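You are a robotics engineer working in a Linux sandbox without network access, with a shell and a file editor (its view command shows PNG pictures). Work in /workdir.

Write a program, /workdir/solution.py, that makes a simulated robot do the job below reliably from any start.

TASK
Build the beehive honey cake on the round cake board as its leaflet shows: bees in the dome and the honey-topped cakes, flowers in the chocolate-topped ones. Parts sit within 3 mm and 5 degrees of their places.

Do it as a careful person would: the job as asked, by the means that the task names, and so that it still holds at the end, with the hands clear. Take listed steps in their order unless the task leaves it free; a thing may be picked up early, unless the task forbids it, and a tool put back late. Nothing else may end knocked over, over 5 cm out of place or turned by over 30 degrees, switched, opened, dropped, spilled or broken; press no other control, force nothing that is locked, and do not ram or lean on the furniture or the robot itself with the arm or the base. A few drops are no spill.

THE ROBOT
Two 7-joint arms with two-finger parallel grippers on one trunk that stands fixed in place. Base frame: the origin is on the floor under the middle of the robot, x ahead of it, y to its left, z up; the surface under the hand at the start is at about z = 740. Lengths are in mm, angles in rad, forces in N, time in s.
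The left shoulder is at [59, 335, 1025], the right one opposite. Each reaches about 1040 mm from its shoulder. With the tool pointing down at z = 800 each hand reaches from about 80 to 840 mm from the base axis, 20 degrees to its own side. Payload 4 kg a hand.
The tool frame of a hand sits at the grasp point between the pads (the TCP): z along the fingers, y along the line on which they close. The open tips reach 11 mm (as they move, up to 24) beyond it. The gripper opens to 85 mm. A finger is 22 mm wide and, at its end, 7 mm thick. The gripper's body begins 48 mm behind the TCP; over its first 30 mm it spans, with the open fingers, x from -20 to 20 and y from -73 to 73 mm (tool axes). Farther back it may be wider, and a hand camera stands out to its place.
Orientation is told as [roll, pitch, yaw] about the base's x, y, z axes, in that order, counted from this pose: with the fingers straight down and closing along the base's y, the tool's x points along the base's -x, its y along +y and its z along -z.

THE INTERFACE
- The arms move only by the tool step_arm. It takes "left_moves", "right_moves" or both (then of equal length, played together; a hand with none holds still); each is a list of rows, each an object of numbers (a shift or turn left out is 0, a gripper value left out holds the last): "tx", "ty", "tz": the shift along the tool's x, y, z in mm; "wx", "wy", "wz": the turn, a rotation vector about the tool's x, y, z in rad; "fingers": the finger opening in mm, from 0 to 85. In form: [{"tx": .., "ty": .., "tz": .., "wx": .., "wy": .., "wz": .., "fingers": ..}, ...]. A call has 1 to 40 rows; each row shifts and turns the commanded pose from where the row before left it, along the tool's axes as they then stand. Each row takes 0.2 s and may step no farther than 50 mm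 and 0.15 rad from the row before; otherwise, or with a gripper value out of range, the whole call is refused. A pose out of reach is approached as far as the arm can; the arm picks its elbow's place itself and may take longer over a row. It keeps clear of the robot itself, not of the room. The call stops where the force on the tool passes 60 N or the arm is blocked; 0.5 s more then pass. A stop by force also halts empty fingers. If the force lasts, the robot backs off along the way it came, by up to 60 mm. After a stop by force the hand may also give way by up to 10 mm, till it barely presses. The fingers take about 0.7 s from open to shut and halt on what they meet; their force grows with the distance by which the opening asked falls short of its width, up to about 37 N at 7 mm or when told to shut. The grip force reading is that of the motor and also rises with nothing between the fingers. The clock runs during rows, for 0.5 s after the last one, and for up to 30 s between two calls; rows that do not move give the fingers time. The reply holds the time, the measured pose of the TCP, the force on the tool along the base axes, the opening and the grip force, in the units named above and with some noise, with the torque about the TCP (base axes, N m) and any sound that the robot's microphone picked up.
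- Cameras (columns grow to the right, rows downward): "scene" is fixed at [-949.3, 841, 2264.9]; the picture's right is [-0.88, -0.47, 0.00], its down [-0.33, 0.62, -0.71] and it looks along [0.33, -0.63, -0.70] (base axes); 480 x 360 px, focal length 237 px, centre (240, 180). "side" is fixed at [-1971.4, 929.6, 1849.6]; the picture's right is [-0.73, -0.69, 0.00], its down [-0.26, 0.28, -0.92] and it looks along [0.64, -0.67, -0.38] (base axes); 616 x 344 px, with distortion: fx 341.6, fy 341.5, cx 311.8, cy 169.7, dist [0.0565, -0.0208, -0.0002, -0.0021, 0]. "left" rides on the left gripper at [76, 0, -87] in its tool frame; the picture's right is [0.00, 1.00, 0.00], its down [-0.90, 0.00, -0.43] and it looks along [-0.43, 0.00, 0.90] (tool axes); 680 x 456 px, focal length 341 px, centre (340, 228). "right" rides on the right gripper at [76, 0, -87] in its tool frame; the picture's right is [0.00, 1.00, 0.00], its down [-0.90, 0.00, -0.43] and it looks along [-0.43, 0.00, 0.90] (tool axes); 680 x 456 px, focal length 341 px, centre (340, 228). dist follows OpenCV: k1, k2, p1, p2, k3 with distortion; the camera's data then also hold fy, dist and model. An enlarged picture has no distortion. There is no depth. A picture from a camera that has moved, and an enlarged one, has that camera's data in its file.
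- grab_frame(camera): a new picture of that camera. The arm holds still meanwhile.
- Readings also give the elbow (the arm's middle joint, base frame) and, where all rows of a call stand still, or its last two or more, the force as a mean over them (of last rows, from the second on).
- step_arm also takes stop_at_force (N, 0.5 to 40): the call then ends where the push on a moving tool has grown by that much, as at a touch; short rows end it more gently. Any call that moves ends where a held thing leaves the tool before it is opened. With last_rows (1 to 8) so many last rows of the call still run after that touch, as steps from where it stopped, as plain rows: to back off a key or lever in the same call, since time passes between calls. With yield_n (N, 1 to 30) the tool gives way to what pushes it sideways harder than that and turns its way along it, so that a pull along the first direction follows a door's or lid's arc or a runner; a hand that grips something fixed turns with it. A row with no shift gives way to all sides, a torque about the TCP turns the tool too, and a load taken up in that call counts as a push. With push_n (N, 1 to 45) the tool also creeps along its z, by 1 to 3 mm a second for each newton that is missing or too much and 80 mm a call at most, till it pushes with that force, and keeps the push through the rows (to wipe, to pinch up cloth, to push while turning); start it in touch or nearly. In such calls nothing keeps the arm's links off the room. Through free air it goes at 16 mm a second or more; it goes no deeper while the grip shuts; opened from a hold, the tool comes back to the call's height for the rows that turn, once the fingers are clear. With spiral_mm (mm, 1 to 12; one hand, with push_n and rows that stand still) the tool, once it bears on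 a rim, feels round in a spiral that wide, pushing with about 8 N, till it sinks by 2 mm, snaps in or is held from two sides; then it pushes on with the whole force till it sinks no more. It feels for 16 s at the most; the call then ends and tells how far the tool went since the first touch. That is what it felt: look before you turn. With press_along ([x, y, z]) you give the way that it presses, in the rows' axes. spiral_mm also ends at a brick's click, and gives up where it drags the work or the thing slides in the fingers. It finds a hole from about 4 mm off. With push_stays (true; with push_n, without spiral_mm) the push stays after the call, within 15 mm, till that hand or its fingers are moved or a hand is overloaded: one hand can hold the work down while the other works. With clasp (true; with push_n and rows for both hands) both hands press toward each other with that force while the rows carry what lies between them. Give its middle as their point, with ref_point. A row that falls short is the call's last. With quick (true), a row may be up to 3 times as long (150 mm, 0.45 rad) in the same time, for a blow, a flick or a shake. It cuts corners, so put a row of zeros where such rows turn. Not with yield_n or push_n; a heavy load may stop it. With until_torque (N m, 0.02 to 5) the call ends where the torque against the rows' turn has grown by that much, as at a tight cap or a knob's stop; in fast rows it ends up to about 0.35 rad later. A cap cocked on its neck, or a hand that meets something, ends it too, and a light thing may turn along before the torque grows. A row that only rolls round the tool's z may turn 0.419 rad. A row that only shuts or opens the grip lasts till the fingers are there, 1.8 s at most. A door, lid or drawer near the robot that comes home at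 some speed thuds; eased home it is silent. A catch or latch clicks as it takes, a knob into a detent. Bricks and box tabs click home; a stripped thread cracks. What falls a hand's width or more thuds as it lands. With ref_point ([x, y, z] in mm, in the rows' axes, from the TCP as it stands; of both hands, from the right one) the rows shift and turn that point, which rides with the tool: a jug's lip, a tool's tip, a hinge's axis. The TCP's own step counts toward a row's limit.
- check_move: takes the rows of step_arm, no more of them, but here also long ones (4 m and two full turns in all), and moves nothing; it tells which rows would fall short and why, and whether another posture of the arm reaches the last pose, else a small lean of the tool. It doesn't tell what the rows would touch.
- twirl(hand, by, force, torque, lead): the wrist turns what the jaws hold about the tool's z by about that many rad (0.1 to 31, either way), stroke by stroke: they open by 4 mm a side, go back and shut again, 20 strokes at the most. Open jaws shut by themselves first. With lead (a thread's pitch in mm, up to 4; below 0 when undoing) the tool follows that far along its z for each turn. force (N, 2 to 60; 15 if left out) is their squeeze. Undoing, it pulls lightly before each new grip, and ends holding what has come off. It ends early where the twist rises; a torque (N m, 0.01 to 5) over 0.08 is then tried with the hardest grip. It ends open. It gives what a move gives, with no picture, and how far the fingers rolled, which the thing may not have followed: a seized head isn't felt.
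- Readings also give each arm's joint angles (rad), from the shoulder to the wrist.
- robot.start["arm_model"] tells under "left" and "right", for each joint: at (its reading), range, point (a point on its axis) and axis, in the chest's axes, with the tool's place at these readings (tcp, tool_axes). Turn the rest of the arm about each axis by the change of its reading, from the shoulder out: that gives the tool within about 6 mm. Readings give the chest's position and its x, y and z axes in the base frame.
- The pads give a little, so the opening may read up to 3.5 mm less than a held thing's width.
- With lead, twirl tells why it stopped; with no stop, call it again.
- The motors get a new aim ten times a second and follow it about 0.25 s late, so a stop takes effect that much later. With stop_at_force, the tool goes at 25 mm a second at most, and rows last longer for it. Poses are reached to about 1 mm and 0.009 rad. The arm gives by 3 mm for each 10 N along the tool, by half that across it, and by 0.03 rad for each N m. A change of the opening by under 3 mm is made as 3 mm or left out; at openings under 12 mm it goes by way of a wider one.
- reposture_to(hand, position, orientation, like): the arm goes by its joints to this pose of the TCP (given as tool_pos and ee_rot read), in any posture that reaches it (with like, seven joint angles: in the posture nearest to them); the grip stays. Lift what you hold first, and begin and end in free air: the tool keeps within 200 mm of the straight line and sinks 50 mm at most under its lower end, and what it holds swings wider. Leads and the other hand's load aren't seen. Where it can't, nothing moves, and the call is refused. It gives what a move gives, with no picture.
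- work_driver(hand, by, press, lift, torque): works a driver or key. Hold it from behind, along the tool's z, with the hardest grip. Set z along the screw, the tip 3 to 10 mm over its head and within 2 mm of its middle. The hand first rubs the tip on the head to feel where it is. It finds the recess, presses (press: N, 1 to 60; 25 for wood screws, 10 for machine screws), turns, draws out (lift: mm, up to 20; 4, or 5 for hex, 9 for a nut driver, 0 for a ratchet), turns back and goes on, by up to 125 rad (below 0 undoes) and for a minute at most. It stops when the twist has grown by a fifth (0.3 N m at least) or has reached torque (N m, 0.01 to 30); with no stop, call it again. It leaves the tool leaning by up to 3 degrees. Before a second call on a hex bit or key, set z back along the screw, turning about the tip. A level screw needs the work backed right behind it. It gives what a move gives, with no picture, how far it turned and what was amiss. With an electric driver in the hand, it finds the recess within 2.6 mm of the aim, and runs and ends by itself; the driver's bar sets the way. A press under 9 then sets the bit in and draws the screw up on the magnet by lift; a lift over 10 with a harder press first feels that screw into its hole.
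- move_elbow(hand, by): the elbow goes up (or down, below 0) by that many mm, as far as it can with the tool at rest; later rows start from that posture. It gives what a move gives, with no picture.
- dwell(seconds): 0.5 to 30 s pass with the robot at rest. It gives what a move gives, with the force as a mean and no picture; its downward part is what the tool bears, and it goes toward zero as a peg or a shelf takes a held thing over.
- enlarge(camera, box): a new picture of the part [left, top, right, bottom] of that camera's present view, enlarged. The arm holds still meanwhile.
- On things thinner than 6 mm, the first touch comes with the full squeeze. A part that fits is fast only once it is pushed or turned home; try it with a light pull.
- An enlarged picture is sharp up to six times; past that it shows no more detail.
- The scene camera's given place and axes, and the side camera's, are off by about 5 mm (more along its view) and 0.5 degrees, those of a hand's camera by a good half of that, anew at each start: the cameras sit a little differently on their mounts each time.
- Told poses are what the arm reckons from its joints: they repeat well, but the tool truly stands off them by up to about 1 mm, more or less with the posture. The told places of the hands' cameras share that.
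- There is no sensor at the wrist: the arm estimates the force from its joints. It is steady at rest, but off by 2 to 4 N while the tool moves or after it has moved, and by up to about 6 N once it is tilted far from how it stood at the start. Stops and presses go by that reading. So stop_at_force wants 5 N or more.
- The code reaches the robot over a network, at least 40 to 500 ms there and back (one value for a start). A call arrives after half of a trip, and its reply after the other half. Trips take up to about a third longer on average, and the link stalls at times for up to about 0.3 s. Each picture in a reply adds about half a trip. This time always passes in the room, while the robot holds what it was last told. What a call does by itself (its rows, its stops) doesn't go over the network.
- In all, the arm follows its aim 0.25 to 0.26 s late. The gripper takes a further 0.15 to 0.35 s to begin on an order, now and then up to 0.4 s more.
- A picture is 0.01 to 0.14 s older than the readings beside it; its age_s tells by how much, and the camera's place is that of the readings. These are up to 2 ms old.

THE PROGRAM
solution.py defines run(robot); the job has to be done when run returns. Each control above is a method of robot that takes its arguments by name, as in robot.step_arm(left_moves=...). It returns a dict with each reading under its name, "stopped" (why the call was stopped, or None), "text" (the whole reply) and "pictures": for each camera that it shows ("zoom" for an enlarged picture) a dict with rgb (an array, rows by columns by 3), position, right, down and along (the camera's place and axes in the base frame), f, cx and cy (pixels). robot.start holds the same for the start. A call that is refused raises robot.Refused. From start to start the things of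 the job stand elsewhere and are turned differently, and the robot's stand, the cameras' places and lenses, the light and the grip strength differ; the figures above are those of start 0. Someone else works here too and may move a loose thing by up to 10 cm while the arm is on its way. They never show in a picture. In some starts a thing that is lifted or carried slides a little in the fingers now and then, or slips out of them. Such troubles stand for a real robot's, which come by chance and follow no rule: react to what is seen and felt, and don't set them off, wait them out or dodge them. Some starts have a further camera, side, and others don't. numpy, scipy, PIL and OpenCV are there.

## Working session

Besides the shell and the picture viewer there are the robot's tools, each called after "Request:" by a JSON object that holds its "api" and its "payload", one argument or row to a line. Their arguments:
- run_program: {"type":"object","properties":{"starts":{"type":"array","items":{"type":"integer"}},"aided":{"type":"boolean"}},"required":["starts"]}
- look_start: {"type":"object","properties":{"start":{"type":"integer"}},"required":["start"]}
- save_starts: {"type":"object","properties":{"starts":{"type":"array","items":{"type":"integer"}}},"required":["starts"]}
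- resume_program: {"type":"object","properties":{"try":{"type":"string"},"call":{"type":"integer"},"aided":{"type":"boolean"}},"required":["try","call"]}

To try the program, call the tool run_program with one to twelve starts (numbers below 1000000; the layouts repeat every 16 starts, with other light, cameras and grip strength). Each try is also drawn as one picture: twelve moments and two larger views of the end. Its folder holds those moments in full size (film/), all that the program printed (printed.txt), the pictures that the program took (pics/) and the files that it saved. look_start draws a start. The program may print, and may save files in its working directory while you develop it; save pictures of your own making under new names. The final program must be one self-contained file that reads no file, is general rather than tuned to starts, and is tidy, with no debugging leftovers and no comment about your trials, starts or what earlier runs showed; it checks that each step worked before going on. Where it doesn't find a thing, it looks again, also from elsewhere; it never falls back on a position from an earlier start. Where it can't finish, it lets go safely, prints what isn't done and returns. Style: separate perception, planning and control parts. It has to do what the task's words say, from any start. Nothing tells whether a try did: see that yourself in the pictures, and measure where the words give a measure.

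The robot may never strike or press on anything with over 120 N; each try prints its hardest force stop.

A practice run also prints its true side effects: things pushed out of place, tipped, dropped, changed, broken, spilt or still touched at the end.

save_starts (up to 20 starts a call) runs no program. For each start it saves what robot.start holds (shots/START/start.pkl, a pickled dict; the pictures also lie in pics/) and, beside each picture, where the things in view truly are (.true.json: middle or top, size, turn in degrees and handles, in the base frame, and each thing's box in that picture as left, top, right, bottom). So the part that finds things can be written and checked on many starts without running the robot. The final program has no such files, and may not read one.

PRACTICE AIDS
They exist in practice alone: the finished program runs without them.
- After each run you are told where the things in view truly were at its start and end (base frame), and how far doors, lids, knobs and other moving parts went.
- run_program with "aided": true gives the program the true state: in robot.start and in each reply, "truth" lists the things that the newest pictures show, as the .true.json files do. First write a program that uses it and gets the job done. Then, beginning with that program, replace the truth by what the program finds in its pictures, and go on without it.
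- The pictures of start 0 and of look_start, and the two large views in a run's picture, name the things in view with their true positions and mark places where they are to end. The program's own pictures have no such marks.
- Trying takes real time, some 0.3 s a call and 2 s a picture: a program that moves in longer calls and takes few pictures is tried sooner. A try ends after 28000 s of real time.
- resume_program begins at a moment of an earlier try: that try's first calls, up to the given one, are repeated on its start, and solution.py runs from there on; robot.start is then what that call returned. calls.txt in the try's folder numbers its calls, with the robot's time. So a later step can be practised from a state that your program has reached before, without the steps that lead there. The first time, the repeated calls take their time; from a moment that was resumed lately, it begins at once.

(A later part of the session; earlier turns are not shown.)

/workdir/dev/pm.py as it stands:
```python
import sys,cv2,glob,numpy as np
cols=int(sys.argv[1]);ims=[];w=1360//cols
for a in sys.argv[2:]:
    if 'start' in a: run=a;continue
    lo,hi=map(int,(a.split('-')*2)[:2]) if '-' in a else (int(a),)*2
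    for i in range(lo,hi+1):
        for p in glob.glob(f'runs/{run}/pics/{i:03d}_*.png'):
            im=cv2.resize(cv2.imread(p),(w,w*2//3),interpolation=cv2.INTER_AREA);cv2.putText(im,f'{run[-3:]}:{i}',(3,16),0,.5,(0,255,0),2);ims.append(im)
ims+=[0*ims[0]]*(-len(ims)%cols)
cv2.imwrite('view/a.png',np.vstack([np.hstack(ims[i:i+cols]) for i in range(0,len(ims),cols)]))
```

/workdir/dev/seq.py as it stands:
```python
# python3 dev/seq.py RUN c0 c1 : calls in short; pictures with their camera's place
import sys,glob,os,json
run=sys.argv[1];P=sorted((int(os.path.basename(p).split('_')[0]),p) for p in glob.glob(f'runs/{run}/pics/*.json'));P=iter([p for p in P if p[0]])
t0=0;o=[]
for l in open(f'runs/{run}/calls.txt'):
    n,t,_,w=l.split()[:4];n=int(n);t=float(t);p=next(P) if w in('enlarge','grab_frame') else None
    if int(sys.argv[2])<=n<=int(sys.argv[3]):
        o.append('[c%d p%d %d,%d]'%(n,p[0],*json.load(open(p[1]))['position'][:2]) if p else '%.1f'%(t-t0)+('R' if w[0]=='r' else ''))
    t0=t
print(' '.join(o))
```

View /workdir/runs/068_start614/film.png

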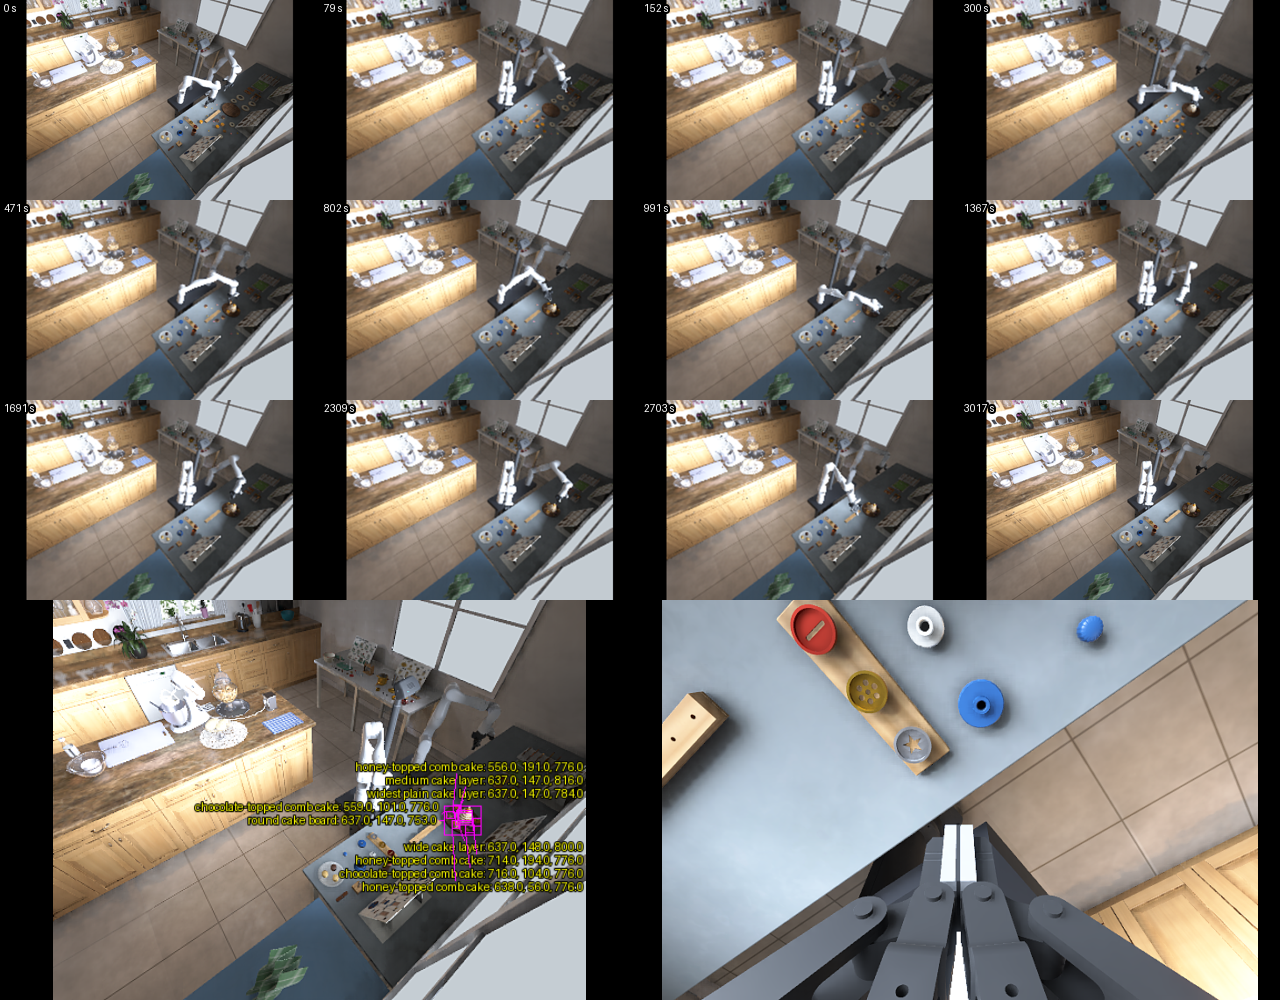

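```bash
cd /workdir && cat src/50_job.py
```

```text
# ======================================================================================
# The job
# ======================================================================================

AIMED_AT = 1.8, 3.5 * DEGREE         # a part that was just put farther off than this is set again
TOLERATED = 2.3, 4.2 * DEGREE        # the task's tolerance, less that of a measurement
BEARABLE = 4.0, 10 * DEGREE          # work goes on atop a part that seems no farther off than this
ATTEMPTS, ROUNDS = 14, 8

# Stations of the survey: rows of (x, z, forward lean), and each arm's y.
SURVEY_ROWS = (440, 1030, 0), (640, 1150, 0.7), (610, 1030, 0.12), (740, 1030, 0.55)
SURVEY_COLUMNS = {"right": (-400, -80), "left": (470, 170)}
SURVEY_SHIFTS = (0, 0, 0), (-30, -60, 20), (-30, 60, 20)


class Job:
    def __init__(self, robot):
        self.hands, self.places = Hands(robot), leaflet()
        self.world, self.survey_shifts = self.hands.world, itertools.cycle(SURVEY_SHIFTS)

    @property
    def board(self):
        return next(iter(self.world.all_of(BOARD)), None)

    def wake(self):
        """Sends the arms to their sides, and measures where their cameras sit. The pads are
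        seen against one background after another, until they fit well."""
        for arm in self.hands.arms:
            views = arm.look_at_pads()
            for ahead in (0, 80, 160):
                with suppress(Mishap):
                    arm.go_home()
                    if ahead:
                        arm.move(shifted(arm.home, ahead * X), 30)
                views = views[-2:] + arm.look_at_pads()
                fit = fit_pads(views)
                if fit.quality > SURE - 0.05:
                    break
            arm.camera.mount = inv(fit.pose) @ arm.camera.mount
            with suppress(Mishap):
                arm.go_home()

    def survey(self):
        """Looks the whole table over, in pairs of pictures, for what is missing of the kit and
        for what is in the way. Each survey looks from other places than the one before."""
        views, pairs, world, shift = [], [], self.world, next(self.survey_shifts)
        for arm in self.hands.arms:
            for row, (x, z, lean) in enumerate(SURVEY_ROWS):
                turn = spin(-lean * Y) @ spin(TAU / 2 * Z) @ POINTING_DOWN
                for y in SURVEY_COLUMNS[arm.side][::(-1) ** row]:
                    with suppress(Mishap):
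                        self.hands.travel(arm, frame(np.add((x, y, z), shift), turn), 0)
                        first = arm.look()
                        if z < 1100:
                            views.append(first)
                        arm.move(shifted(arm.aim, 40 * Y), 41)
                        pairs.append((first.monochrome(), arm.look().monochrome()))
        world.things += detect(views, KINDS, world.things)
        clouds = [stereo_points(*pair, world.things) for pair in pairs]
        world.set_clutter(pillars(np.vstack([np.empty((0, 3)), *clouds])))
        for kind in PARTS:
            while world.lacks(kind) and self.follow_up(stray := Thing(kind, np.eye(4)), views):
                world.things.append(stray)

    def study(self, thing, pose):
        """Looks for a thing near a pose, closely and from two sides. Tells whether it is there."""
        guess, others, views = replace(thing, pose=pose), self.world.besides(thing), []
        eyes = [guess.position + 70 * way + (-back, 0, 180 + thing.kind.radius)
                for back in (0, 70, 140) for way in heading(around(6) + TAU / 4)]
        eyes.sort(key=lambda eye: round(sum(other.hides(guess.hull, eye).mean()
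                                            for other in others), 1))
        with suppress(Mishap):
            for _ in range(2):
                views.append(self.hands.go_and_look(guess.position, eyes, guess.hull, 22))
                eyes = [eye for eye in eyes if norm(eye - views[0].eye) > 110]
        fit = len(views) == 2 and examine(views, guess, others)
        alike = [other for other in others if not other.lost
                 and (other.kind is thing.kind or other.kind.tumbles and thing.kind.tumbles)]
        if not fit or any(overlap(Thing(thing.kind, fit.pose), other) for other in alike):
            return False
        if self.world.is_covered(thing):
            thing.pose = fit.pose
        else:
            self.world.correct(thing, fit.pose)
            thing.base, thing.studied = self.world.under(thing), False
        self.world.set_clutter(thing.disown(self.world.tops))
        thing.lost = False
        return True

    def follow_up(self, thing, views):
        """Studies each spot where the views may show the thing; what was always there is no
        fallen cake. Tells whether it was found."""
        kind, tried = thing.kind, []
        for view in views:
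            for pose in sightings(view, thing, self.world.besides(thing)):
                fallen = kind.tumbles and tilt_of(pose) > 2 * DEGREE
                if fallen and self.world.is_furnished(apply(pose, kind.middle)):
                    continue
                if at_hand(pose) and all(norm(pose[:3, 3] - point) > 8 for point in tried):
                    tried.append(pose[:3, 3])
                    if self.study(thing, pose):
                        return True
        return False

    def search(self, thing):
        """Finds a lost thing again: where it lay, then from above round there. If it is neither
        near nor hidden beneath its load, it is forgotten."""
        def views(middle):
            for target in [middle, *(middle + 110 * heading(around(4)))]:
                eyes = [target + (-back, 0, 300) for back in (0, 100, 200)]
                with suppress(Mishap):
                    yield self.hands.go_and_look(target, eyes)

        in_the_air = thing.position[2] > thing.floor + 35
        if not in_the_air and self.study(thing, thing.pose) or self.world.is_covered(thing):
            thing.lost = False
        elif not self.follow_up(thing, views(np.r_[thing.position[:2], TABLE])):
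            self.world.forget(thing)

    def find_doorway(self, ring):
        """Looks at the ring's side from one way after another, to learn how it is turned.
        A doorway that no view shows is taken to be in the part that was not seen."""
        unseen, bearing = np.ones(360), yaw_of(ring.pose) - TAU / 4
        for _ in range(5):
            eyes = [ring.position + out * heading(bearing + aside) + up * Z
                    for aside in (0, 0.35, -0.35, 0.7, -0.7)
                    for out, up in ((190, 190), (150, 170), (230, 270))]
            try:
                view = self.hands.go_and_look(ring.position, eyes, ring.hull)
            except Mishap:
                break
            if not self.hands.measure(view, ring):
                raise Lost(ring)
            darkness = doorway_darkness(view.screened(ring, self.world.things), ring)
            unseen[np.isfinite(darkness)] = 0
            best = np.argmax(np.nan_to_num(darkness))
            whole = np.isfinite(darkness[[best - 2, best - 358]]).all()
            ring.studied = whole and darkness[best] > 0.4
            if not darkness[best] > 0.25:
                best = np.argmax(sum(np.roll(unseen, by) * (90 - abs(by)) for by in range(-45, 46)))
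            bearing = best * DEGREE
            if ring.studied:
                break
        ring.pose = ring.pose @ level(0 * Z, bearing + TAU / 4 - yaw_of(ring.pose))

    def is_filled(self, place, limits=TOLERATED):
        part = place.part
        return (part in self.world.things and not part.lost
                and part.base is (place.below.part if place.below else self.board)
                and part.base is not None and (part.studied or part.kind is not DOORWAY)
                and np.less(misplacement(place, self.board), limits).all())

    def can_stay(self, place):
        """Whether a place's part sits well enough. A cake that is still bare is easily reset."""
        bare = not (place.kind.tip or self.world.resting_on(place.part))
        return self.is_filled(place, AIMED_AT if bare else TOLERATED)

    def can_bear(self, place):
        """Whether what a place's part is to rest on is ready for it."""
        if not place.below:
            return self.board is not None
        if place.kind.tip:
            return self.is_filled(place.below, BEARABLE)
        return self.can_stay(place.below)

    def recover(self):
        """Gets the hand clear, checks what it holds, and finds whatever is lost."""
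        hands = self.hands
        hands.back_off()
        if hands.load:
            with suppress(Lost):
                hands.check_load(hands.active.look(hands.load_hull()))
        if hands.load and any(thing.lost for thing in self.world.things):
            hands.lay_down()
        for thing in list(self.world.things):
            if thing.lost and thing in self.world.things:
                self.search(thing)

    def bring(self, part, goals, done):
        """Moves a part toward the goal sites, transfer by transfer, until it is seen to be done."""
        hands, made, failed = self.hands, [], []
        for _ in range(ATTEMPTS):
            step = None
            try:
                self.recover()
                if part not in self.world.things or not goals():
                    break
                if part.kind is DOORWAY and not part.studied and not hands.load:
                    self.find_doorway(part)
                if not hands.load and done():
                    return True
                sites, grip = goals(), (hands.active, hands.grasp) if hands.load else None
                step = plan_step(self.world, hands.arms, part, sites, grip, made, failed)
                if step:
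                    if not hands.load:
                        hands.take(part, step)
                    hands.put(step, AIMED_AT if step.site in sites else np.inf)
                    made.append(step)
                elif hands.load:
                    hands.lay_down()
                elif not hands.active.at_home:
                    hands.park()
                else:
                    break
            except Mishap as mishap:
                print(f"{part.kind.name}: {mishap}")
                if step:
                    failed.append(step)
        self.free_hand()
        return False

    def set_aside(self, part):
        """Lays a part on a free spot of the table, after whatever rests on it."""
        start = part.position

        def goals():
            return [site for site in table_sites(self.world, part, aslant=True)
                    if flat_distance(site.poses[0][:3, 3], start) > 80]

        def done():
            return part.base is None and flat_distance(part.position, start) > 60

        loads = self.world.resting_on(part)
        return all(map(self.set_aside, loads)) and self.bring(part, goals, done)

    def dig_out(self, part):
        """Sets a part aside, and first as many of its neighbours as that takes. It is looked for
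        anew after each, as it may have leant on that one."""
        for other in [None, *self.world.neighbours(part)]:
            if other and part in self.world.things and self.set_aside(other):
                part.lost = True
            if self.set_aside(part):
                return True
        return False

    def candidates(self, place):
        """The parts that may go to a place, the handiest first. The dome may at last have the bee
        of a small cake, since a lying bee can only be stood up in a free hole of those."""
        world = self.world
        taken = [other.part for other in self.places if other is not place
                 and other.kind is place.kind and self.is_filled(other, BEARABLE)]
        free = [part for part in world.all_of(place.kind) if part not in taken]
        free.sort(key=lambda part: (part is place.part, bool(part.base), world.room_around(part)),
                  reverse=True)
        return free + taken if place.below and place.below.kind is DOME else free

    def fill(self, place):
        """Brings a part to the place, after taking away what lies on it or in the place.
        Tells whether one is seen to sit there."""
        world = self.world

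        def goals():
            return [goal_site(place, self.board)] if self.can_bear(place) else []

        def bring():
            in_the_way = [thing for site in goals() for thing in world.taking_up(place.part, site)]
            return (all(map(self.dig_out, world.resting_on(place.part) + in_the_way))
                    and self.bring(place.part, goals, lambda: self.is_filled(place, AIMED_AT))
                    or self.is_filled(place))

        parts = self.candidates(place)
        for place.part in parts:
            if bring():
                return True
        return bool(parts and goals()) and self.dig_out(place.part) and bring()

    def inspect(self):
        """Looks at the board and at each thing on it once more; last, from high up, at the hive."""
        hands, board = self.hands, self.board
        for foot in (place for place in self.places[::-1] if not place.below):
            stack = [place for place in self.places if flat_distance(place.point, foot.point) < 1]
            top = stack[-1].part.top
            eyes = [top + (-back, 0, up) for up in (170, 220) for back in (0, 60, 120)]
            if not hands.measure(hands.go_and_look(top, eyes), board):
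                raise Lost(board)
            view = hands.active.look(np.vstack([place.part.hull for place in stack]))
            for place in stack:
                if place.kind.tip and len(stack) > 2:
                    view = hands.active.look(place.part.hull)
                place.part.lost = not (hands.measure(view, place.part) and self.is_filled(place))

    def free_hand(self):
        with suppress(Mishap):
            self.hands.back_off()
            if self.hands.load:
                self.hands.lay_down()

    def open_places(self):
        return [place for place in self.places if not self.is_filled(place)]

    def attend(self, place):
        """Finds what is lost and fills the place if it is open, after a survey if the board or
        a part of its kind is missing. Tells whether the place is filled."""
        with suppress(Mishap):
            self.recover()
        if self.can_stay(place):
            return True
        if self.world.lacks(BOARD) or self.world.lacks(place.kind):
            self.survey()
        return self.fill(place)

    def build(self):
        """Fills the places in their order, then checks them all; what is amiss is done again."""
        self.wake()
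        for _ in range(ROUNDS):
            if all(map(self.attend, self.places)):
                with suppress(Mishap):
                    self.inspect()
                    self.recover()
                    if not self.open_places():
                        return

    def finish(self):
        """Lets go, takes the hands away and tells what isn't done."""
        self.free_hand()
        with suppress(Mishap):
            self.hands.park()
        undone = Counter(place.kind.name for place in self.open_places())
        if undone:
            print("Not in place:", ", ".join(f"{count} x {name}" for name, count in undone.items()))


def run(robot):
    job = Job(robot)
    try:
        job.build()
    finally:
        job.finish()
```

```bash
cd /workdir && python3 - <<'E'
import glob,os,json,cv2,numpy as np
run='068_start614'
P=sorted((int(os.path.basename(p).split('_')[0]),p) for p in glob.glob(f'runs/{run}/pics/*.png'));P=[p for p in P if p[0]]
C=[l.split() for l in open(f'runs/{run}/calls.txt')];K=[c for c in C if c[3] in('enlarge','grab_frame')]
print(len(P),len(K))
print(' '.join(f'{p[0]}@{float(k[1]):.0f}' for p,k in list(zip(P,K))[::12]))
E
cat src/44_hands.py
```

```text
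665 665
1@0 24@36 52@60 83@91 118@158 155@203 187@252 229@308 282@378 326@445 374@524 421@602 464@672 507@742 548@811 598@907 635@978 673@1054 709@1144 739@1218 778@1294 803@1353 837@1424 872@1499 909@1576 937@1610 963@1639 987@1685 1019@1759 1048@1821 1078@1880 1105@1952 1131@1996 1157@2024 1181@2048 1206@2121 1233@2174 1258@2199 1283@2227 1307@2274 1332@2350 1357@2382 1382@2409 1407@2454 1433@2515 1458@2543 1483@2567 1507@2633 1532@2696 1557@2720 1582@2748 1606@2810 1632@2870 1656@2895 1681@2922 1705@2986
class Hands:
    """Both arms in the world that they know. One works while the other rests at its side."""

    def __init__(self, robot):
        readings = dict(robot.start)
        self.arms = [Arm(robot, side, readings) for side in ("right", "left")]
        self.world = World()
        self.active = self.arms[0]
        self.load = self.grasp = None        # what the active arm holds, and how
        self.way_out = None                  # the height at which it is clear of the parts again

    def travel(self, arm, goal, gap=None):
        """Goes to a pose by a free way. The fingers close before it, or open after it."""
        if arm is not self.active:
            self.park()
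            self.active = arm
        if gap is not None and gap < arm.gap - 1:
            arm.set_gap(gap)
        balls = laden_balls(self.load.kind, self.grasp) if self.load else hand_balls(arm.gap)
        found = route(self.world, arm.linkage, arm.joints, arm.aim, goal, balls, [self.load])
        if not found:
            raise Mishap("the arm has no free way")
        arm.follow(found[0])
        if gap is not None and gap > arm.gap + 1:
            arm.set_gap(gap)

    def park(self):
        arm = self.active
        if not arm.at_home:
            try:
                self.travel(arm, arm.home)
            except Mishap:
                back = unit(arm.home[:3, 3] - arm.aim[:3, 3]) * (100, 100, 0)
                arm.move(shifted(arm.aim, back + (arm.home[2, 3] - arm.aim[2, 3]) * Z))
        arm.go_home()

    def back_off(self):
        """Comes straight up from among the parts."""
        arm = self.active
        if self.way_out is not None and self.way_out > arm.aim[2, 3] + 8:
            arm.rise(self.way_out - arm.aim[2, 3])
        self.way_out = None

    def go_and_look(self, target, eyes, points=None, margin=12.0):
        """A view of the target from one of the eyes, the earlier ones preferred."""
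        options = [(cost + (arm is not self.active), tool, arm) for arm in self.arms
                   for cost, tool in viewpoints(self.world, arm, target, eyes)]
        for _, tool, arm in sorted(options, key=lambda option: option[0]):
            if route(self.world, arm.linkage, arm.joints, arm.aim, tool, hand_balls(arm.gap)):
                self.travel(arm, tool)
                return arm.look(points, margin)
        if not options or self.active.at_home:
            raise Mishap("there is no place to look from")
        self.park()
        return self.go_and_look(target, eyes, points, margin)

    def measure(self, view, thing, earlier=()):
        """Brings a thing's pose up to date from a view. Tells whether the view shows it."""
        fit = track(view, thing, self.world.things, earlier)
        if fit:
            self.world.correct(thing, fit.pose)
        return fit is not None

    def take(self, part, step):
        """Comes down on the part, looking twice on the way, grips it and lifts it."""
        arm, grasp, planned = step.arm, step.grasp, part.pose
        tool, views = planned @ grasp.tool, []
        self.travel(arm, shifted(tool, HOVER * Z), grasp.loose)
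        self.way_out = arm.aim[2, 3]
        clear = part.hull[:, 2].max() + 6 - pad_bottom(tool, grasp.width)
        for _ in range(2):
            view = arm.look(part.hull, 16)
            if not self.measure(view, part, views):
                raise Lost(part)
            views.append(view.screened(part, self.world.things))
            shift, turn = part.position - planned[:3, 3], spin_vector(part.pose @ inv(planned))
            if norm(shift) > 8 or norm(turn) > 0.3:
                raise Mishap("it lies otherwise than it seemed")
            tool = frame(planned[:3, 3] + shift * (1, 1, 0),
                         spin(turn * Z) @ planned[:3, :3]) @ grasp.tool
            arm.align(shifted(tool, clear * Z), 1.5 if len(views) == 1 else 0.8)
        arm.lower_to(tool[2, 3])
        close = arm.pinch if part.kind.tip else arm.cradle
        if part.kind.held_inside:
            arm.spread(grasp.width)
        elif not close(grasp.width - part.kind.squeeze):
            arm.set_gap(grasp.loose)
            raise Lost(part)
        held = inv(arm.pose) @ part.pose
        held[1, 3] = (inv(tool) @ part.pose)[1, 3]
        self.load, self.grasp = part, grasp._replace(tool=inv(held))
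        part.base, part.studied = None, False
        self.back_off()
        if part.kind.held_inside or not arm.pinching:
            self.check_load(arm.look(self.load_hull()))

    def load_hull(self):
        return apply(self.active.pose @ inv(self.grasp.tool), self.load.kind.shape.hull.vertices)

    def check_load(self, view):
        """Measures how the part sits in the fingers, where it may have slid."""
        part = self.load
        fit = track_held(view, part.kind, inv(self.grasp.tool))
        if not fit:
            if self.active.pinching or part.kind.held_inside:
                self.lay_down()
            else:
                self.let_go()
            raise Lost(part)
        part.pose, self.grasp = view.tool @ fit.pose, self.grasp._replace(tool=inv(fit.pose))

    def has_missed(self, cake):
        """Whether the topper that was lowered into the cake has been pushed back in the fingers."""
        kind, held = self.load.kind, inv(self.grasp.tool)
        view = self.active.look(self.load_hull()).changed(screens=[cake])
        fit = track_held(view, kind, held)
        if not (fit and within((4, 20 * DEGREE), kind, fit.pose, held)):
            return True
        meant, reached = (cake.top[2] - apply(view.tool @ pose, -kind.tip * Z)[2]
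                          for pose in (held, fit.pose))
        return reached < 0.85 * meant

    def let_go(self):
        self.load.pose, self.load = self.active.pose @ inv(self.grasp.tool), None
        self.active.set_gap(self.grasp.loose)

    def line_up(self, step):
        """Sets the held part just over its site, looking at both twice; the second time, little
        may show of what it is measured from. Gives the pose in which it is to rest."""
        arm, kind, pose, things = self.active, self.load.kind, step.pose, self.world.things
        views, anchors = [], step.site.anchors
        planned = {anchor: anchor.pose for anchor in anchors}
        for play in (1.5, 0.5):
            view = arm.look(np.vstack([self.load_hull(), *(anchor.hull for anchor in anchors)]), 8)
            self.check_load(view)
            anchor = next((anchor for anchor in anchors if self.measure(view, anchor, views)), None)
            if anchor:
                views.append(view.screened(anchor, map(copy.copy, self.world.besides(anchor))))
                anchors, moved = [anchor], anchor.pose @ inv(planned[anchor])
                turn = spin(yaw_of(moved) * (anchor.kind is BOARD) * Z)
                pose = frame(apply(moved, step.pose[:3, 3]), turn @ step.pose[:3, :3])
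            elif anchors:
                if not views or fit_in_place(view, anchors[0], things).quality < POSSIBLE:
                    raise Lost(anchors[0])
            for layer in step.site.anchors[1:]:
                if has_shifted(view, layer, things, 1.5 + play):
                    raise Lost(layer)
            clear = max(kind.tip - kind.seat, POCKET_DEPTH) + 4
            arm.align(shifted(pose @ self.grasp.tool, clear * Z), play)
        return pose

    def put(self, step, limits):
        """Brings the held part over its site, lowers it and lets go, unless its stick has missed
        the hole. It then has to be seen there, within the limits."""
        arm, part, site = self.active, self.load, step.site
        self.travel(arm, shifted(letting_go(site, step.pose, self.grasp), HOVER * Z))
        self.way_out = arm.aim[2, 3]
        pose = self.line_up(step)
        arm.lower_to(letting_go(site, pose, self.grasp)[2, 3])
        if part.kind.tip and site.base and self.has_missed(site.base):
            self.back_off()
            self.lay_down()
            raise Mishap("its stick has missed the hole")
        self.let_go()
        part.pose, part.base = pose, site.base
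        self.back_off()
        view = arm.look(part.hull, 16)
        if (not self.measure(view, part) or not within(limits, part.kind, part.pose, pose)
                or shows_no_hole(view, part.kind, part.pose)):
            raise Lost(part)

    def lay_down(self):
        """Lays the held part on a free spot of the table, however it sits in the fingers."""
        def awkwardness(hover):
            hand = placed([shifted(hover, -HOVER * Z)], hand_balls(self.grasp.loose))
            return self.world.room(hand, [part])[0] < 5, arm.linkage.strain(hover)

        arm, part, hull = self.active, self.load, self.load_hull()
        lowest = min(hull[:, 2].min(), pad_bottom(arm.pose, arm.gap)) - PAD_LIFT
        hovers = [shifted(arm.aim, spot - (*hull.mean(0)[:2], lowest - HOVER))
                  for spot in self.world.free_spots(part, 10)]
        down = arm.aim[2, 3] + TABLE - lowest
        for hover in sorted(hovers, key=awkwardness):
            with suppress(Mishap):
                self.travel(arm, hover)
                break
        self.way_out, part.lost = arm.aim[2, 3], True
        for _ in range(2):
            with suppress(Mishap):
                arm.lower_to(down)
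                break
        self.let_go()
        self.back_off()
```

```bash
cd /workdir && python3 dev/seq.py 068_start614 520 720; python3 dev/pm.py 6 068_start614 575-680
```

```text
1.3 5.4 [c522 p573 893,-127] 1.6 [c524 p575 893,-128] 1.3 2.6 1.6 1.9 1.8 1.8 1.8 2.0 6.6 [c534 p585 375,74] 1.7 [c536 p587 376,75] 1.2 1.2 1.2 2.6 1.2 2.0 [c543 p595 379,75] 6.2 1.3 [c546 p598 491,15] 1.6 [c548 p600 492,14] 2.5 1.2 2.0 3.4 [c553 p605 512,206] 2.0 [c555 p607 512,205] 2.0 [c557 p609 512,205] 1.0 2.0 [c560 p612 512,205] 8.2 6.2R 3.6 [c564 p617 584,233] 1.7 [c566 p619 583,234] 2.7 1.2 2.0 4.8 [c571 p624 558,138] 2.2 [c573 p626 557,138] 3.1 [c575 p628 557,138] 1.1 2.0 [c578 p631 557,138] 4.4 3.1R 5.0 [c582 p635 867,-199] 1.7 [c584 p637 868,-199] 2.3 1.5 2.0 3.6 [c589 p642 719,108] 1.7 [c591 p645 717,108] 2.8 [c593 p647 717,108] 1.5 2.0 [c596 p650 717,108] 5.8 1.8R 5.8 1.0 [c601 p655 628,-249] 1.7 [c603 p657 626,-250] 2.3 1.3 2.1 6.2 [c608 p662 630,208] 1.7 5.1 [c611 p665 631,237] 3.4 [c613 p667 809,209] 3.8 [c615 p669 750,107] 9.8 4.4 [c618 p673 798,121] 1.7 [c620 p675 798,121] 1.4 2.2 2.5 2.6 2.8 1.9 7.5 [c628 p683 367,-93] 1.8 [c630 p685 366,-93] 3.0 4.2 1.2 2.0 5.5 [c636 p691 382,416] 4.2 [c638 p693 442,315] 9.5 1.2 [c641 p697 320,450] 2.9 [c643 p699 367,404] 4.6 [c645 p701 426,302] 9.1 [c647 p703 356,458] 2.7 [c649 p705 367,404] 4.6 [c651 p707 426,302] 9.5 [c653 p709 319,450] 2.9 [c655 p711 367,405] 4.6 [c657 p713 426,301] 9.3 [c659 p715 356,459] 2.6 [c661 p717 367,403] 4.7 [c663 p720 426,302] 9.5 [c665 p722 319,450] 2.9 [c667 p724 367,403] 4.6 [c669 p726 425,303] 9.4 1.7R 6.4 [c673 p730 346,383] 1.8 [c675 p732 347,384] 2.8 1.6 2.0 4.8 [c680 p737 653,-29] 1.9 [c682 p739 660,-27] 1.7 1.3 1.2 2.6 1.2 1.7 [c689 p746 662,-20] 2.5 [c691 p749 642,10] 3.7 [c693 p751 643,-133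] 5.6 [c695 p753 644,-60] 2.9 [c697 p755 631,-16] 3.7 [c699 p757 633,-160] 8.9 5.9 [c702 p760 634,-75] 1.7 [c704 p762 633,-75] 2.7 1.9 1.6 1.8 1.8 2.0 8.8 1.2 [c713 p771 540,331] 1.7 [c715 p773 540,332] 2.6 [c717 p775 540,332] 1.3 2.0 [c720 p778 540,332]
```

View /workdir/view/a.png

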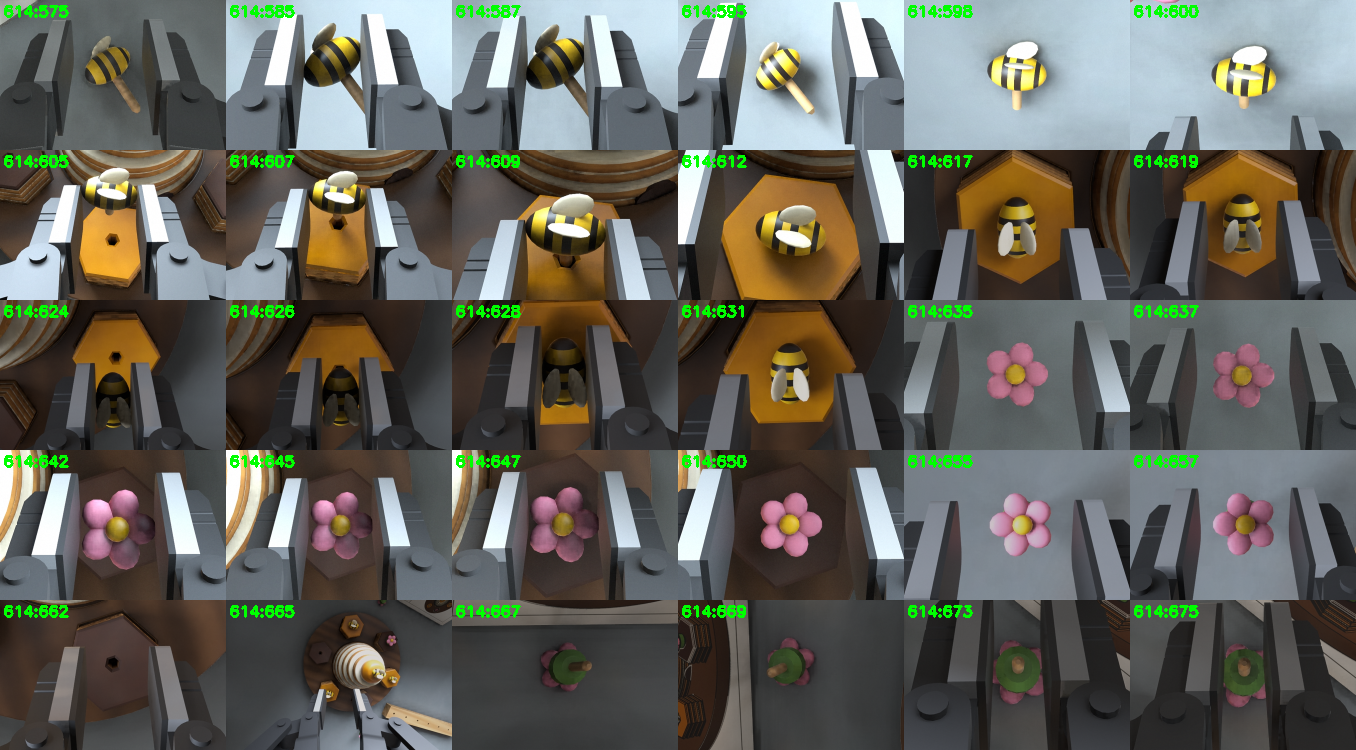

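```bash
cd /workdir && python3 dev/pm.py 7 068_start614 676-860; python3 dev/seq.py 068_start614 720 830
```

```text
[c720 p778 540,332] 4.1 [c722 p781 635,305] 5.2 [c724 p783 576,204] 7.6 [c726 p785 633,235] 2.2 [c728 p787 639,308] 5.3 [c730 p789 580,208] 7.3 [c732 p791 644,28] 3.1 [c734 p793 517,65] 8.8 [c736 p795 743,235] 2.0 [c738 p797 634,344] 3.5 [c740 p799 523,237] 3.8 [c742 p801 632,303] 5.2 [c744 p803 572,203] 5.8 [c746 p805 634,128] 2.7 [c748 p807 481,-23] 1.7 [c750 p809 479,-24] 2.3 1.4 2.0 6.1 [c755 p815 654,314] 1.8 [c757 p817 654,314] 1.8 2.6 [c760 p820 656,309] 2.5 1.8 4.2 1.2 2.0 2.1 [c767 p827 618,407] 4.6 [c769 p829 559,306] 5.6 [c771 p831 617,342] 3.8 [c773 p833 629,298] 5.2 [c775 p835 570,197] 8.3 [c777 p837 638,306] 5.3 [c779 p839 579,206] 6.3 [c781 p841 727,340] 2.1 [c783 p843 616,449] 3.1 [c785 p846 619,440] 4.6 [c787 p848 559,340] 11.3 7.6 [c790 p851 613,361] 1.5 [c792 p853 613,362] 3.5 1.4 1.8 2.0 4.1 [c798 p859 336,89] 1.7 [c800 p861 335,88] 1.3 1.2 1.2 2.3 1.7 1.9 [c807 p868 336,89] 3.1 [c809 p870 439,71] 4.6 [c811 p872 444,-72] 7.2 2.7R 4.4 [c815 p876 510,-71] 1.7 [c817 p878 508,-72] 2.9 1.6 2.0 4.6 [c822 p884 643,263] 1.7 [c824 p886 641,263] 1.7 1.2 2.0 [c828 p890 649,268] 2.4 7.9
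```

View /workdir/view/a.png

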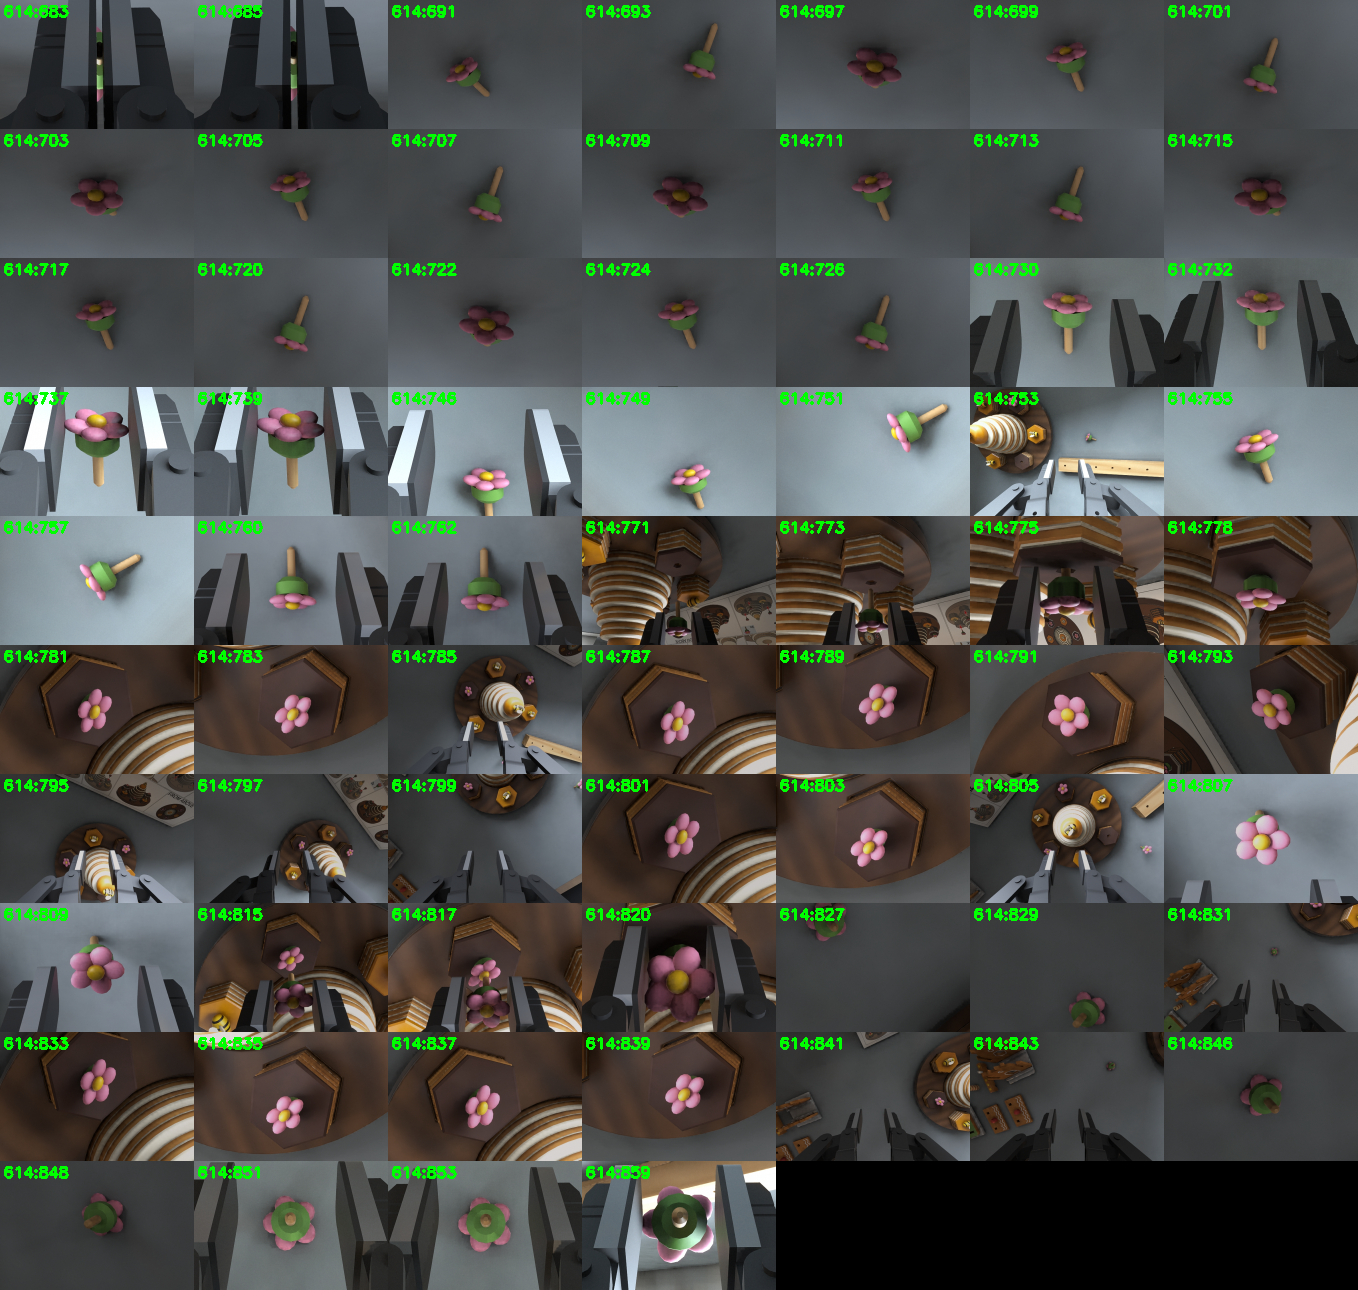

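```bash
cd /workdir && python3 dev/pm.py 3 068_start614 762 771 773 775 778 781 783 791 793; cat src/27_track.py
```

```text
def leeway(thing):
    """The stiffness of a guess at a known thing, by what it rests on."""
    if not thing.in_hole:
        return resting(thing.kind)
    return slack((0.7, 0.7, 0.5), (0.015, 0.015, 0.3), lever=thing.base.top - thing.position)


def credible(fit, thing):
    """Whether a fit is good enough to be the thing. Little shows of a laden board, and a thing
    that may lie anyhow has to fit better than one that is seated."""
    loose = not (thing.in_hole or thing.base and not thing.kind.tip)
    return fit.seen > 0.15 and fit.quality > LIKELY + (-0.1 if thing.kind is BOARD else 0.1 * loose)


def likeliest(fits, margin=0.06):
    """The best of fits that come in the order of their likelihood: a later one has to be better
    by the margin, and none is asked for after an exact one."""
    best = None
    for fit in fits:
        if not best or fit.quality > best.quality + margin:
            best = fit
        if best.quality > EXACT:
            break
    return best


def track(view, thing, things, earlier=()):
    """Fits a thing that still rests as it did, near where it is believed to be, in this view and
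    any earlier ones that agree with it. Gives None if it isn't there."""
    kind, view, guess, tied = thing.kind, view.screened(thing, things), thing.pose, leeway(thing)

    def fits():
        yield refine([view], kind.shape, guess, tied)
        if not earlier:
            turns = kind.shows_yaw and kind in PARTS
            poses = [frame(thing.position, spin(yaw * Z) @ guess[:3, :3])
                     for yaw in around(24)[:24 // kind.folds + 1 if turns else 1]]
            yield locate(view, kind.shape, poses, 10, tied, keep=3)

    fit = likeliest(fits())
    if not credible(fit, thing):
        return None
    if earlier:
        joint = (refine([view, *earlier], kind.shape, pose, tied, (1.5, 1.2, 0.8, 0.7))
                 for pose in (guess, fit.pose))
        fit = likeliest([likeliest(joint, 0), fit], 0.12)
        fit = fit._replace(pose=shifted(fit.pose, (guess - fit.pose)[2, 3] * Z))
    return fit._replace(pose=settled(kind, fit.pose, guess[2, 3]))


def fit_in_place(view, thing, things):
    return refine([view.screened(thing, things)], thing.kind.shape, thing.pose, leeway(thing))


def has_shifted(view, thing, things, limit):
    """Whether the view takes in the spot where a thing is believed to be, and plainly shows the
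    thing farther off it than the limit."""
    fit = fit_in_place(view, thing, things).seen > 0.17 and track(view, thing, things)
    return fit and fit.quality > SURE and flat_distance(fit.pose[:3, 3], thing.position) > limit


def shows_no_hole(view, kind, pose):
    """Whether the view shows a blank face where a small cake in this pose would have its hole."""
    face = apply(pose, lathe(*((radius, kind.height - 0.5) for radius in range(1, 7)), sides=12))
    return (kind.tumbles and unit(view.eye - face[0]) @ pose[:3, 2] > 0.2 and view.shows(face).all()
            and np.log(sample(view.tones, view.project(face)[None])[..., BRIGHT]).std() < 0.1)


def any_lie(view, kind, point):
    """The best fit of a thing whose middle is near the point, however it leans."""
    spacing, most = (0.5, 3.2) if kind.tip else (0.2, 0.7)
    tilts = [*np.arange(0, most, spacing), *((TAU / 4, TAU / 2) if kind.tumbles else ())]
    spins = around(round(12 / kind.folds)) / kind.folds if kind.shows_yaw else [0]
    turns = [spin(way * Z) @ spin(tilt * Y) @ spin((yaw - way * (not kind.tumbles)) * Z)
             for tilt in tilts for way in around(max(1, round(TAU * np.sin(tilt) / spacing)))
             for yaw in spins]
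    poses = [frame(point - turn @ kind.middle, turn) for turn in turns]
    loose = slack((8,) * 3, (0.3,) * 3)
    fit = locate(view, kind.shape, poses, 8 + kind.radius / 3, loose, keep=8)
    if kind is not BEE:
        return fit
    rolled = [fit.pose @ frame(rotation=spin(roll * X)) for roll in around(24)]
    return likeliest([fit, locate(view, kind.shape, rolled, 3, loose, keep=4)], 0)


def triangulate(first, second, kind, pose):
    """The fit to both views of a thing that the first shows in this pose, at any distance."""
    along, across = (unit(pose[:3, 3] - view.eye) for view in (first, second))
    rough = locate(second, kind.shape, [pose], 15, slack((0.3,) * 3, (0.01,) * 3),
                   plane=unit(across - along * (along @ across)))
    fit = refine([first, second], kind.shape, rough.pose, unbound(kind, pose),
                 (4, 3, 2, 1.5, 1, 0.7))
    return fit._replace(quality=fit.quality * min(1, 2 * fit.seen))


def examine(views, thing, things):
    """Fits a thing near where it is believed to be, however it lies, to two views from different
    sides; one that bears a load can only have slid. Gives None if it isn't there."""
    kind, views = thing.kind, [view.screened(thing, things) for view in views]
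    laden = any(other.base is thing and not other.lost for other in things)

    def fits():
        for view in views:
            rough = track(view, thing, things) or thing
            fit = refine(views, kind.shape, rough.pose, leeway(thing))
            yield fit._replace(pose=settled(kind, fit.pose, thing.pose[2, 3]))
        if kind is not BOARD and not laden:
            yield triangulate(*views, kind, thing.pose)
            for first, second in (views, views[::-1]):
                lie = any_lie(first, kind, apply(thing.pose, kind.middle))
                yield triangulate(first, second, kind, lie.pose)

    fit = likeliest(fits())
    if any(shows_no_hole(view, kind, fit.pose) for view in views):
        fit = triangulate(*views, kind, upended(kind, fit.pose))
    return fit if credible(fit, thing) else None


def colour_marks(view, kind, others):
    """Pixels at which the view shows a small part's colour where the other things don't account
    for it, or a bee's stripes; the plainest first."""
    red, green, blue = np.moveaxis(np.log(view.rgb / view.grey), -1, 0)
    span = max(2.0, 0.52 * kind.radius * view.focal / (view.eye[2] - TABLE))
    if kind is BEE:
        marks = np.float32((green - blue > 0.45) & (red - green < 0.34) & (green > 0))
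        stripe = np.ones((int(span) | 1,) * 2)
        bridged = cv2.morphologyEx(marks * np.exp(green), cv2.MORPH_CLOSE, stripe)
        for other in others:
            if other.kind in PARTS:
                view.blank(marks, other.hull + 4 * unit(other.hull - other.hull.mean(0)))
        marks += 4 * np.maximum(0.75 * bridged - np.exp(green), 0)
    elif kind is FLOWER:
        petals = (red - green > 0.15) & (green - blue < -0.03) & (red > -0.3)
        marks = np.float32(petals | (green - red > 0.12) & (green - blue > 0.35))
    else:
        marks = np.float32((red - green > 0.1) & (green - blue > 0.3) & (red > -0.1))
    for other in others:
        if other.kind is kind or kind.tumbles and other.kind is not BOARD:
            view.blank(marks, other.hull)
    marks = cv2.GaussianBlur(marks * view.clear, (0, 0), span)
    marks -= 1.5 * cv2.GaussianBlur(marks, (0, 0), 3 * span)
    peaks = (marks > 0.05) & (marks == cv2.dilate(marks, np.ones((int(5 * span),) * 2)))
    return np.argwhere(peaks)[np.argsort(-marks[peaks]), ::-1]


def standing_sightings(view, thing, others):
    """Poses in which the view may show a thing upright, on the table or on another thing."""
    kind = thing.kind
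    below = [other for other in others
             if kind is not BOARD and not other.kind.tip and view.shows(other.hull).any()]
    for floor in sorted({TABLE, *(round(other.top[2]) for other in below)}):
        bases = [other for other in below if round(other.top[2]) == floor]
        known = [other for other in others if other.top[2] > floor + 8 or other.kind is kind]
        for found in detect([view], [kind], known, floor):
            if not bases or any(flat_distance(base.position, found.position) < base.kind.radius
                                for base in bases):
                yield found.pose if kind.shows_yaw else level(found.position, yaw_of(thing.pose))


def sightings(view, thing, others):
    """Poses near which the view may show a lost thing, however it has fallen."""
    kind = thing.kind
    if not kind.tip:
        yield from standing_sightings(view, thing, others)
    if kind.tip or kind.tumbles:
        for ray in view.rays(colour_marks(view, kind, others)[:3]):
            line = view.at_height(view.eye + ray, np.arange(TABLE + 160, TABLE, -2)[:, None])
            landed = [other.kind.shape.distance(other.pose, line) < (7 if kind.tip else 19)
                      for other in others]
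            landed.append(line[:, 2] < TABLE + {BEE: 9, FLOWER: 15, DOME: 11}.get(kind, 21))
            point = line[np.argmax(np.any(landed, axis=0))]
            fit = Fit(level(point), 1, 1) if kind.tip else any_lie(view, kind, point)
            if fit.quality > SURE:
                yield fit.pose


def track_held(view, kind, held):
    """The fit, in the tool frame, of a part last held at that pose; None if it isn't seen.
    Only a part that has plainly moved is sought where it may have slid to."""
    soft = not (kind.tip or kind.held_inside)
    width = max(2 * kind.radius, np.ptp(kind.shape.cloud @ held[1, :3]))
    share = np.clip(view.gap / width, 0.8, 1) if soft else 1
    shape, pose = kind.shape.pinched(inv(held), share), view.tool @ held
    pivot = view.tool @ frame(held[:3, 3] if kind.tip else (fingertip(view.gap) - 10) * Z)
    stiffness = slack((1.5, 0.3, 0.3), (0.02, 0.06, 0.03), pivot[:3, :3], (pivot - pose)[:3, 3])
    if not kind.shows_yaw:
        stiffness = stiffness + slack((1e3,) * 3, (1e3, 1e3, 1e-3), pose[:3, :3])
    fit = max((refine([view], shape, pose, stiffness, (*radii, 0.7, 0.7))
               for radii in ((1.2, 0.8), (3, 2.5, 1.5, 1.0))), key=lambda fit: fit.quality)
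    stayed = within((2, 5 * DEGREE), kind, fit.pose, pose)
    if fit.quality < (EXACT if not stayed else SURE + 0.1 if kind.tip else SURE - 0.1):
        slid = [shifted(pivot @ frame(rotation=spin(turn * Y)) @ inv(pivot) @ pose, -sink * Z)
                for sink in (0, 3, 6) for turn in np.arange(-5, 6) * (0.25 if kind.tip else 0.1)]
        other = locate(view, shape, slid, 8, stiffness / 9, keep=4)
        if deviation(kind, other.pose, pose)[0] < 12:
            fit = likeliest([fit, other])
    return fit._replace(pose=inv(view.tool) @ fit.pose) if fit.quality > LIKELY else None


def doorway_darkness(view, ring):
    """For each degree round a ring, how much duller its side is there than to either side of
    it, as at the doorway; NaN where the view doesn't show that."""
    ways = heading(around(360))
    side = ring.position + 59 * ways + np.linspace(6, 11, 6)[:, None, None] * Z
    orange = sample(view.tones, view.project(side))[..., ORANGE].mean(0) / view.grey
    shown = ((unit(view.eye - side[3]) * ways).sum(1) > 0.17) & view.shows(side[3])
    orange = np.where(shown, orange, np.nan)
    before, door, after = (np.mean([np.roll(orange, -step) for step in range(*span)], axis=0)
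                           for span in ((-15, -8), (-8, 9), (9, 16)))
    return ((before + after) / 2 - door) / (np.maximum(before, after) + 0.05)
```

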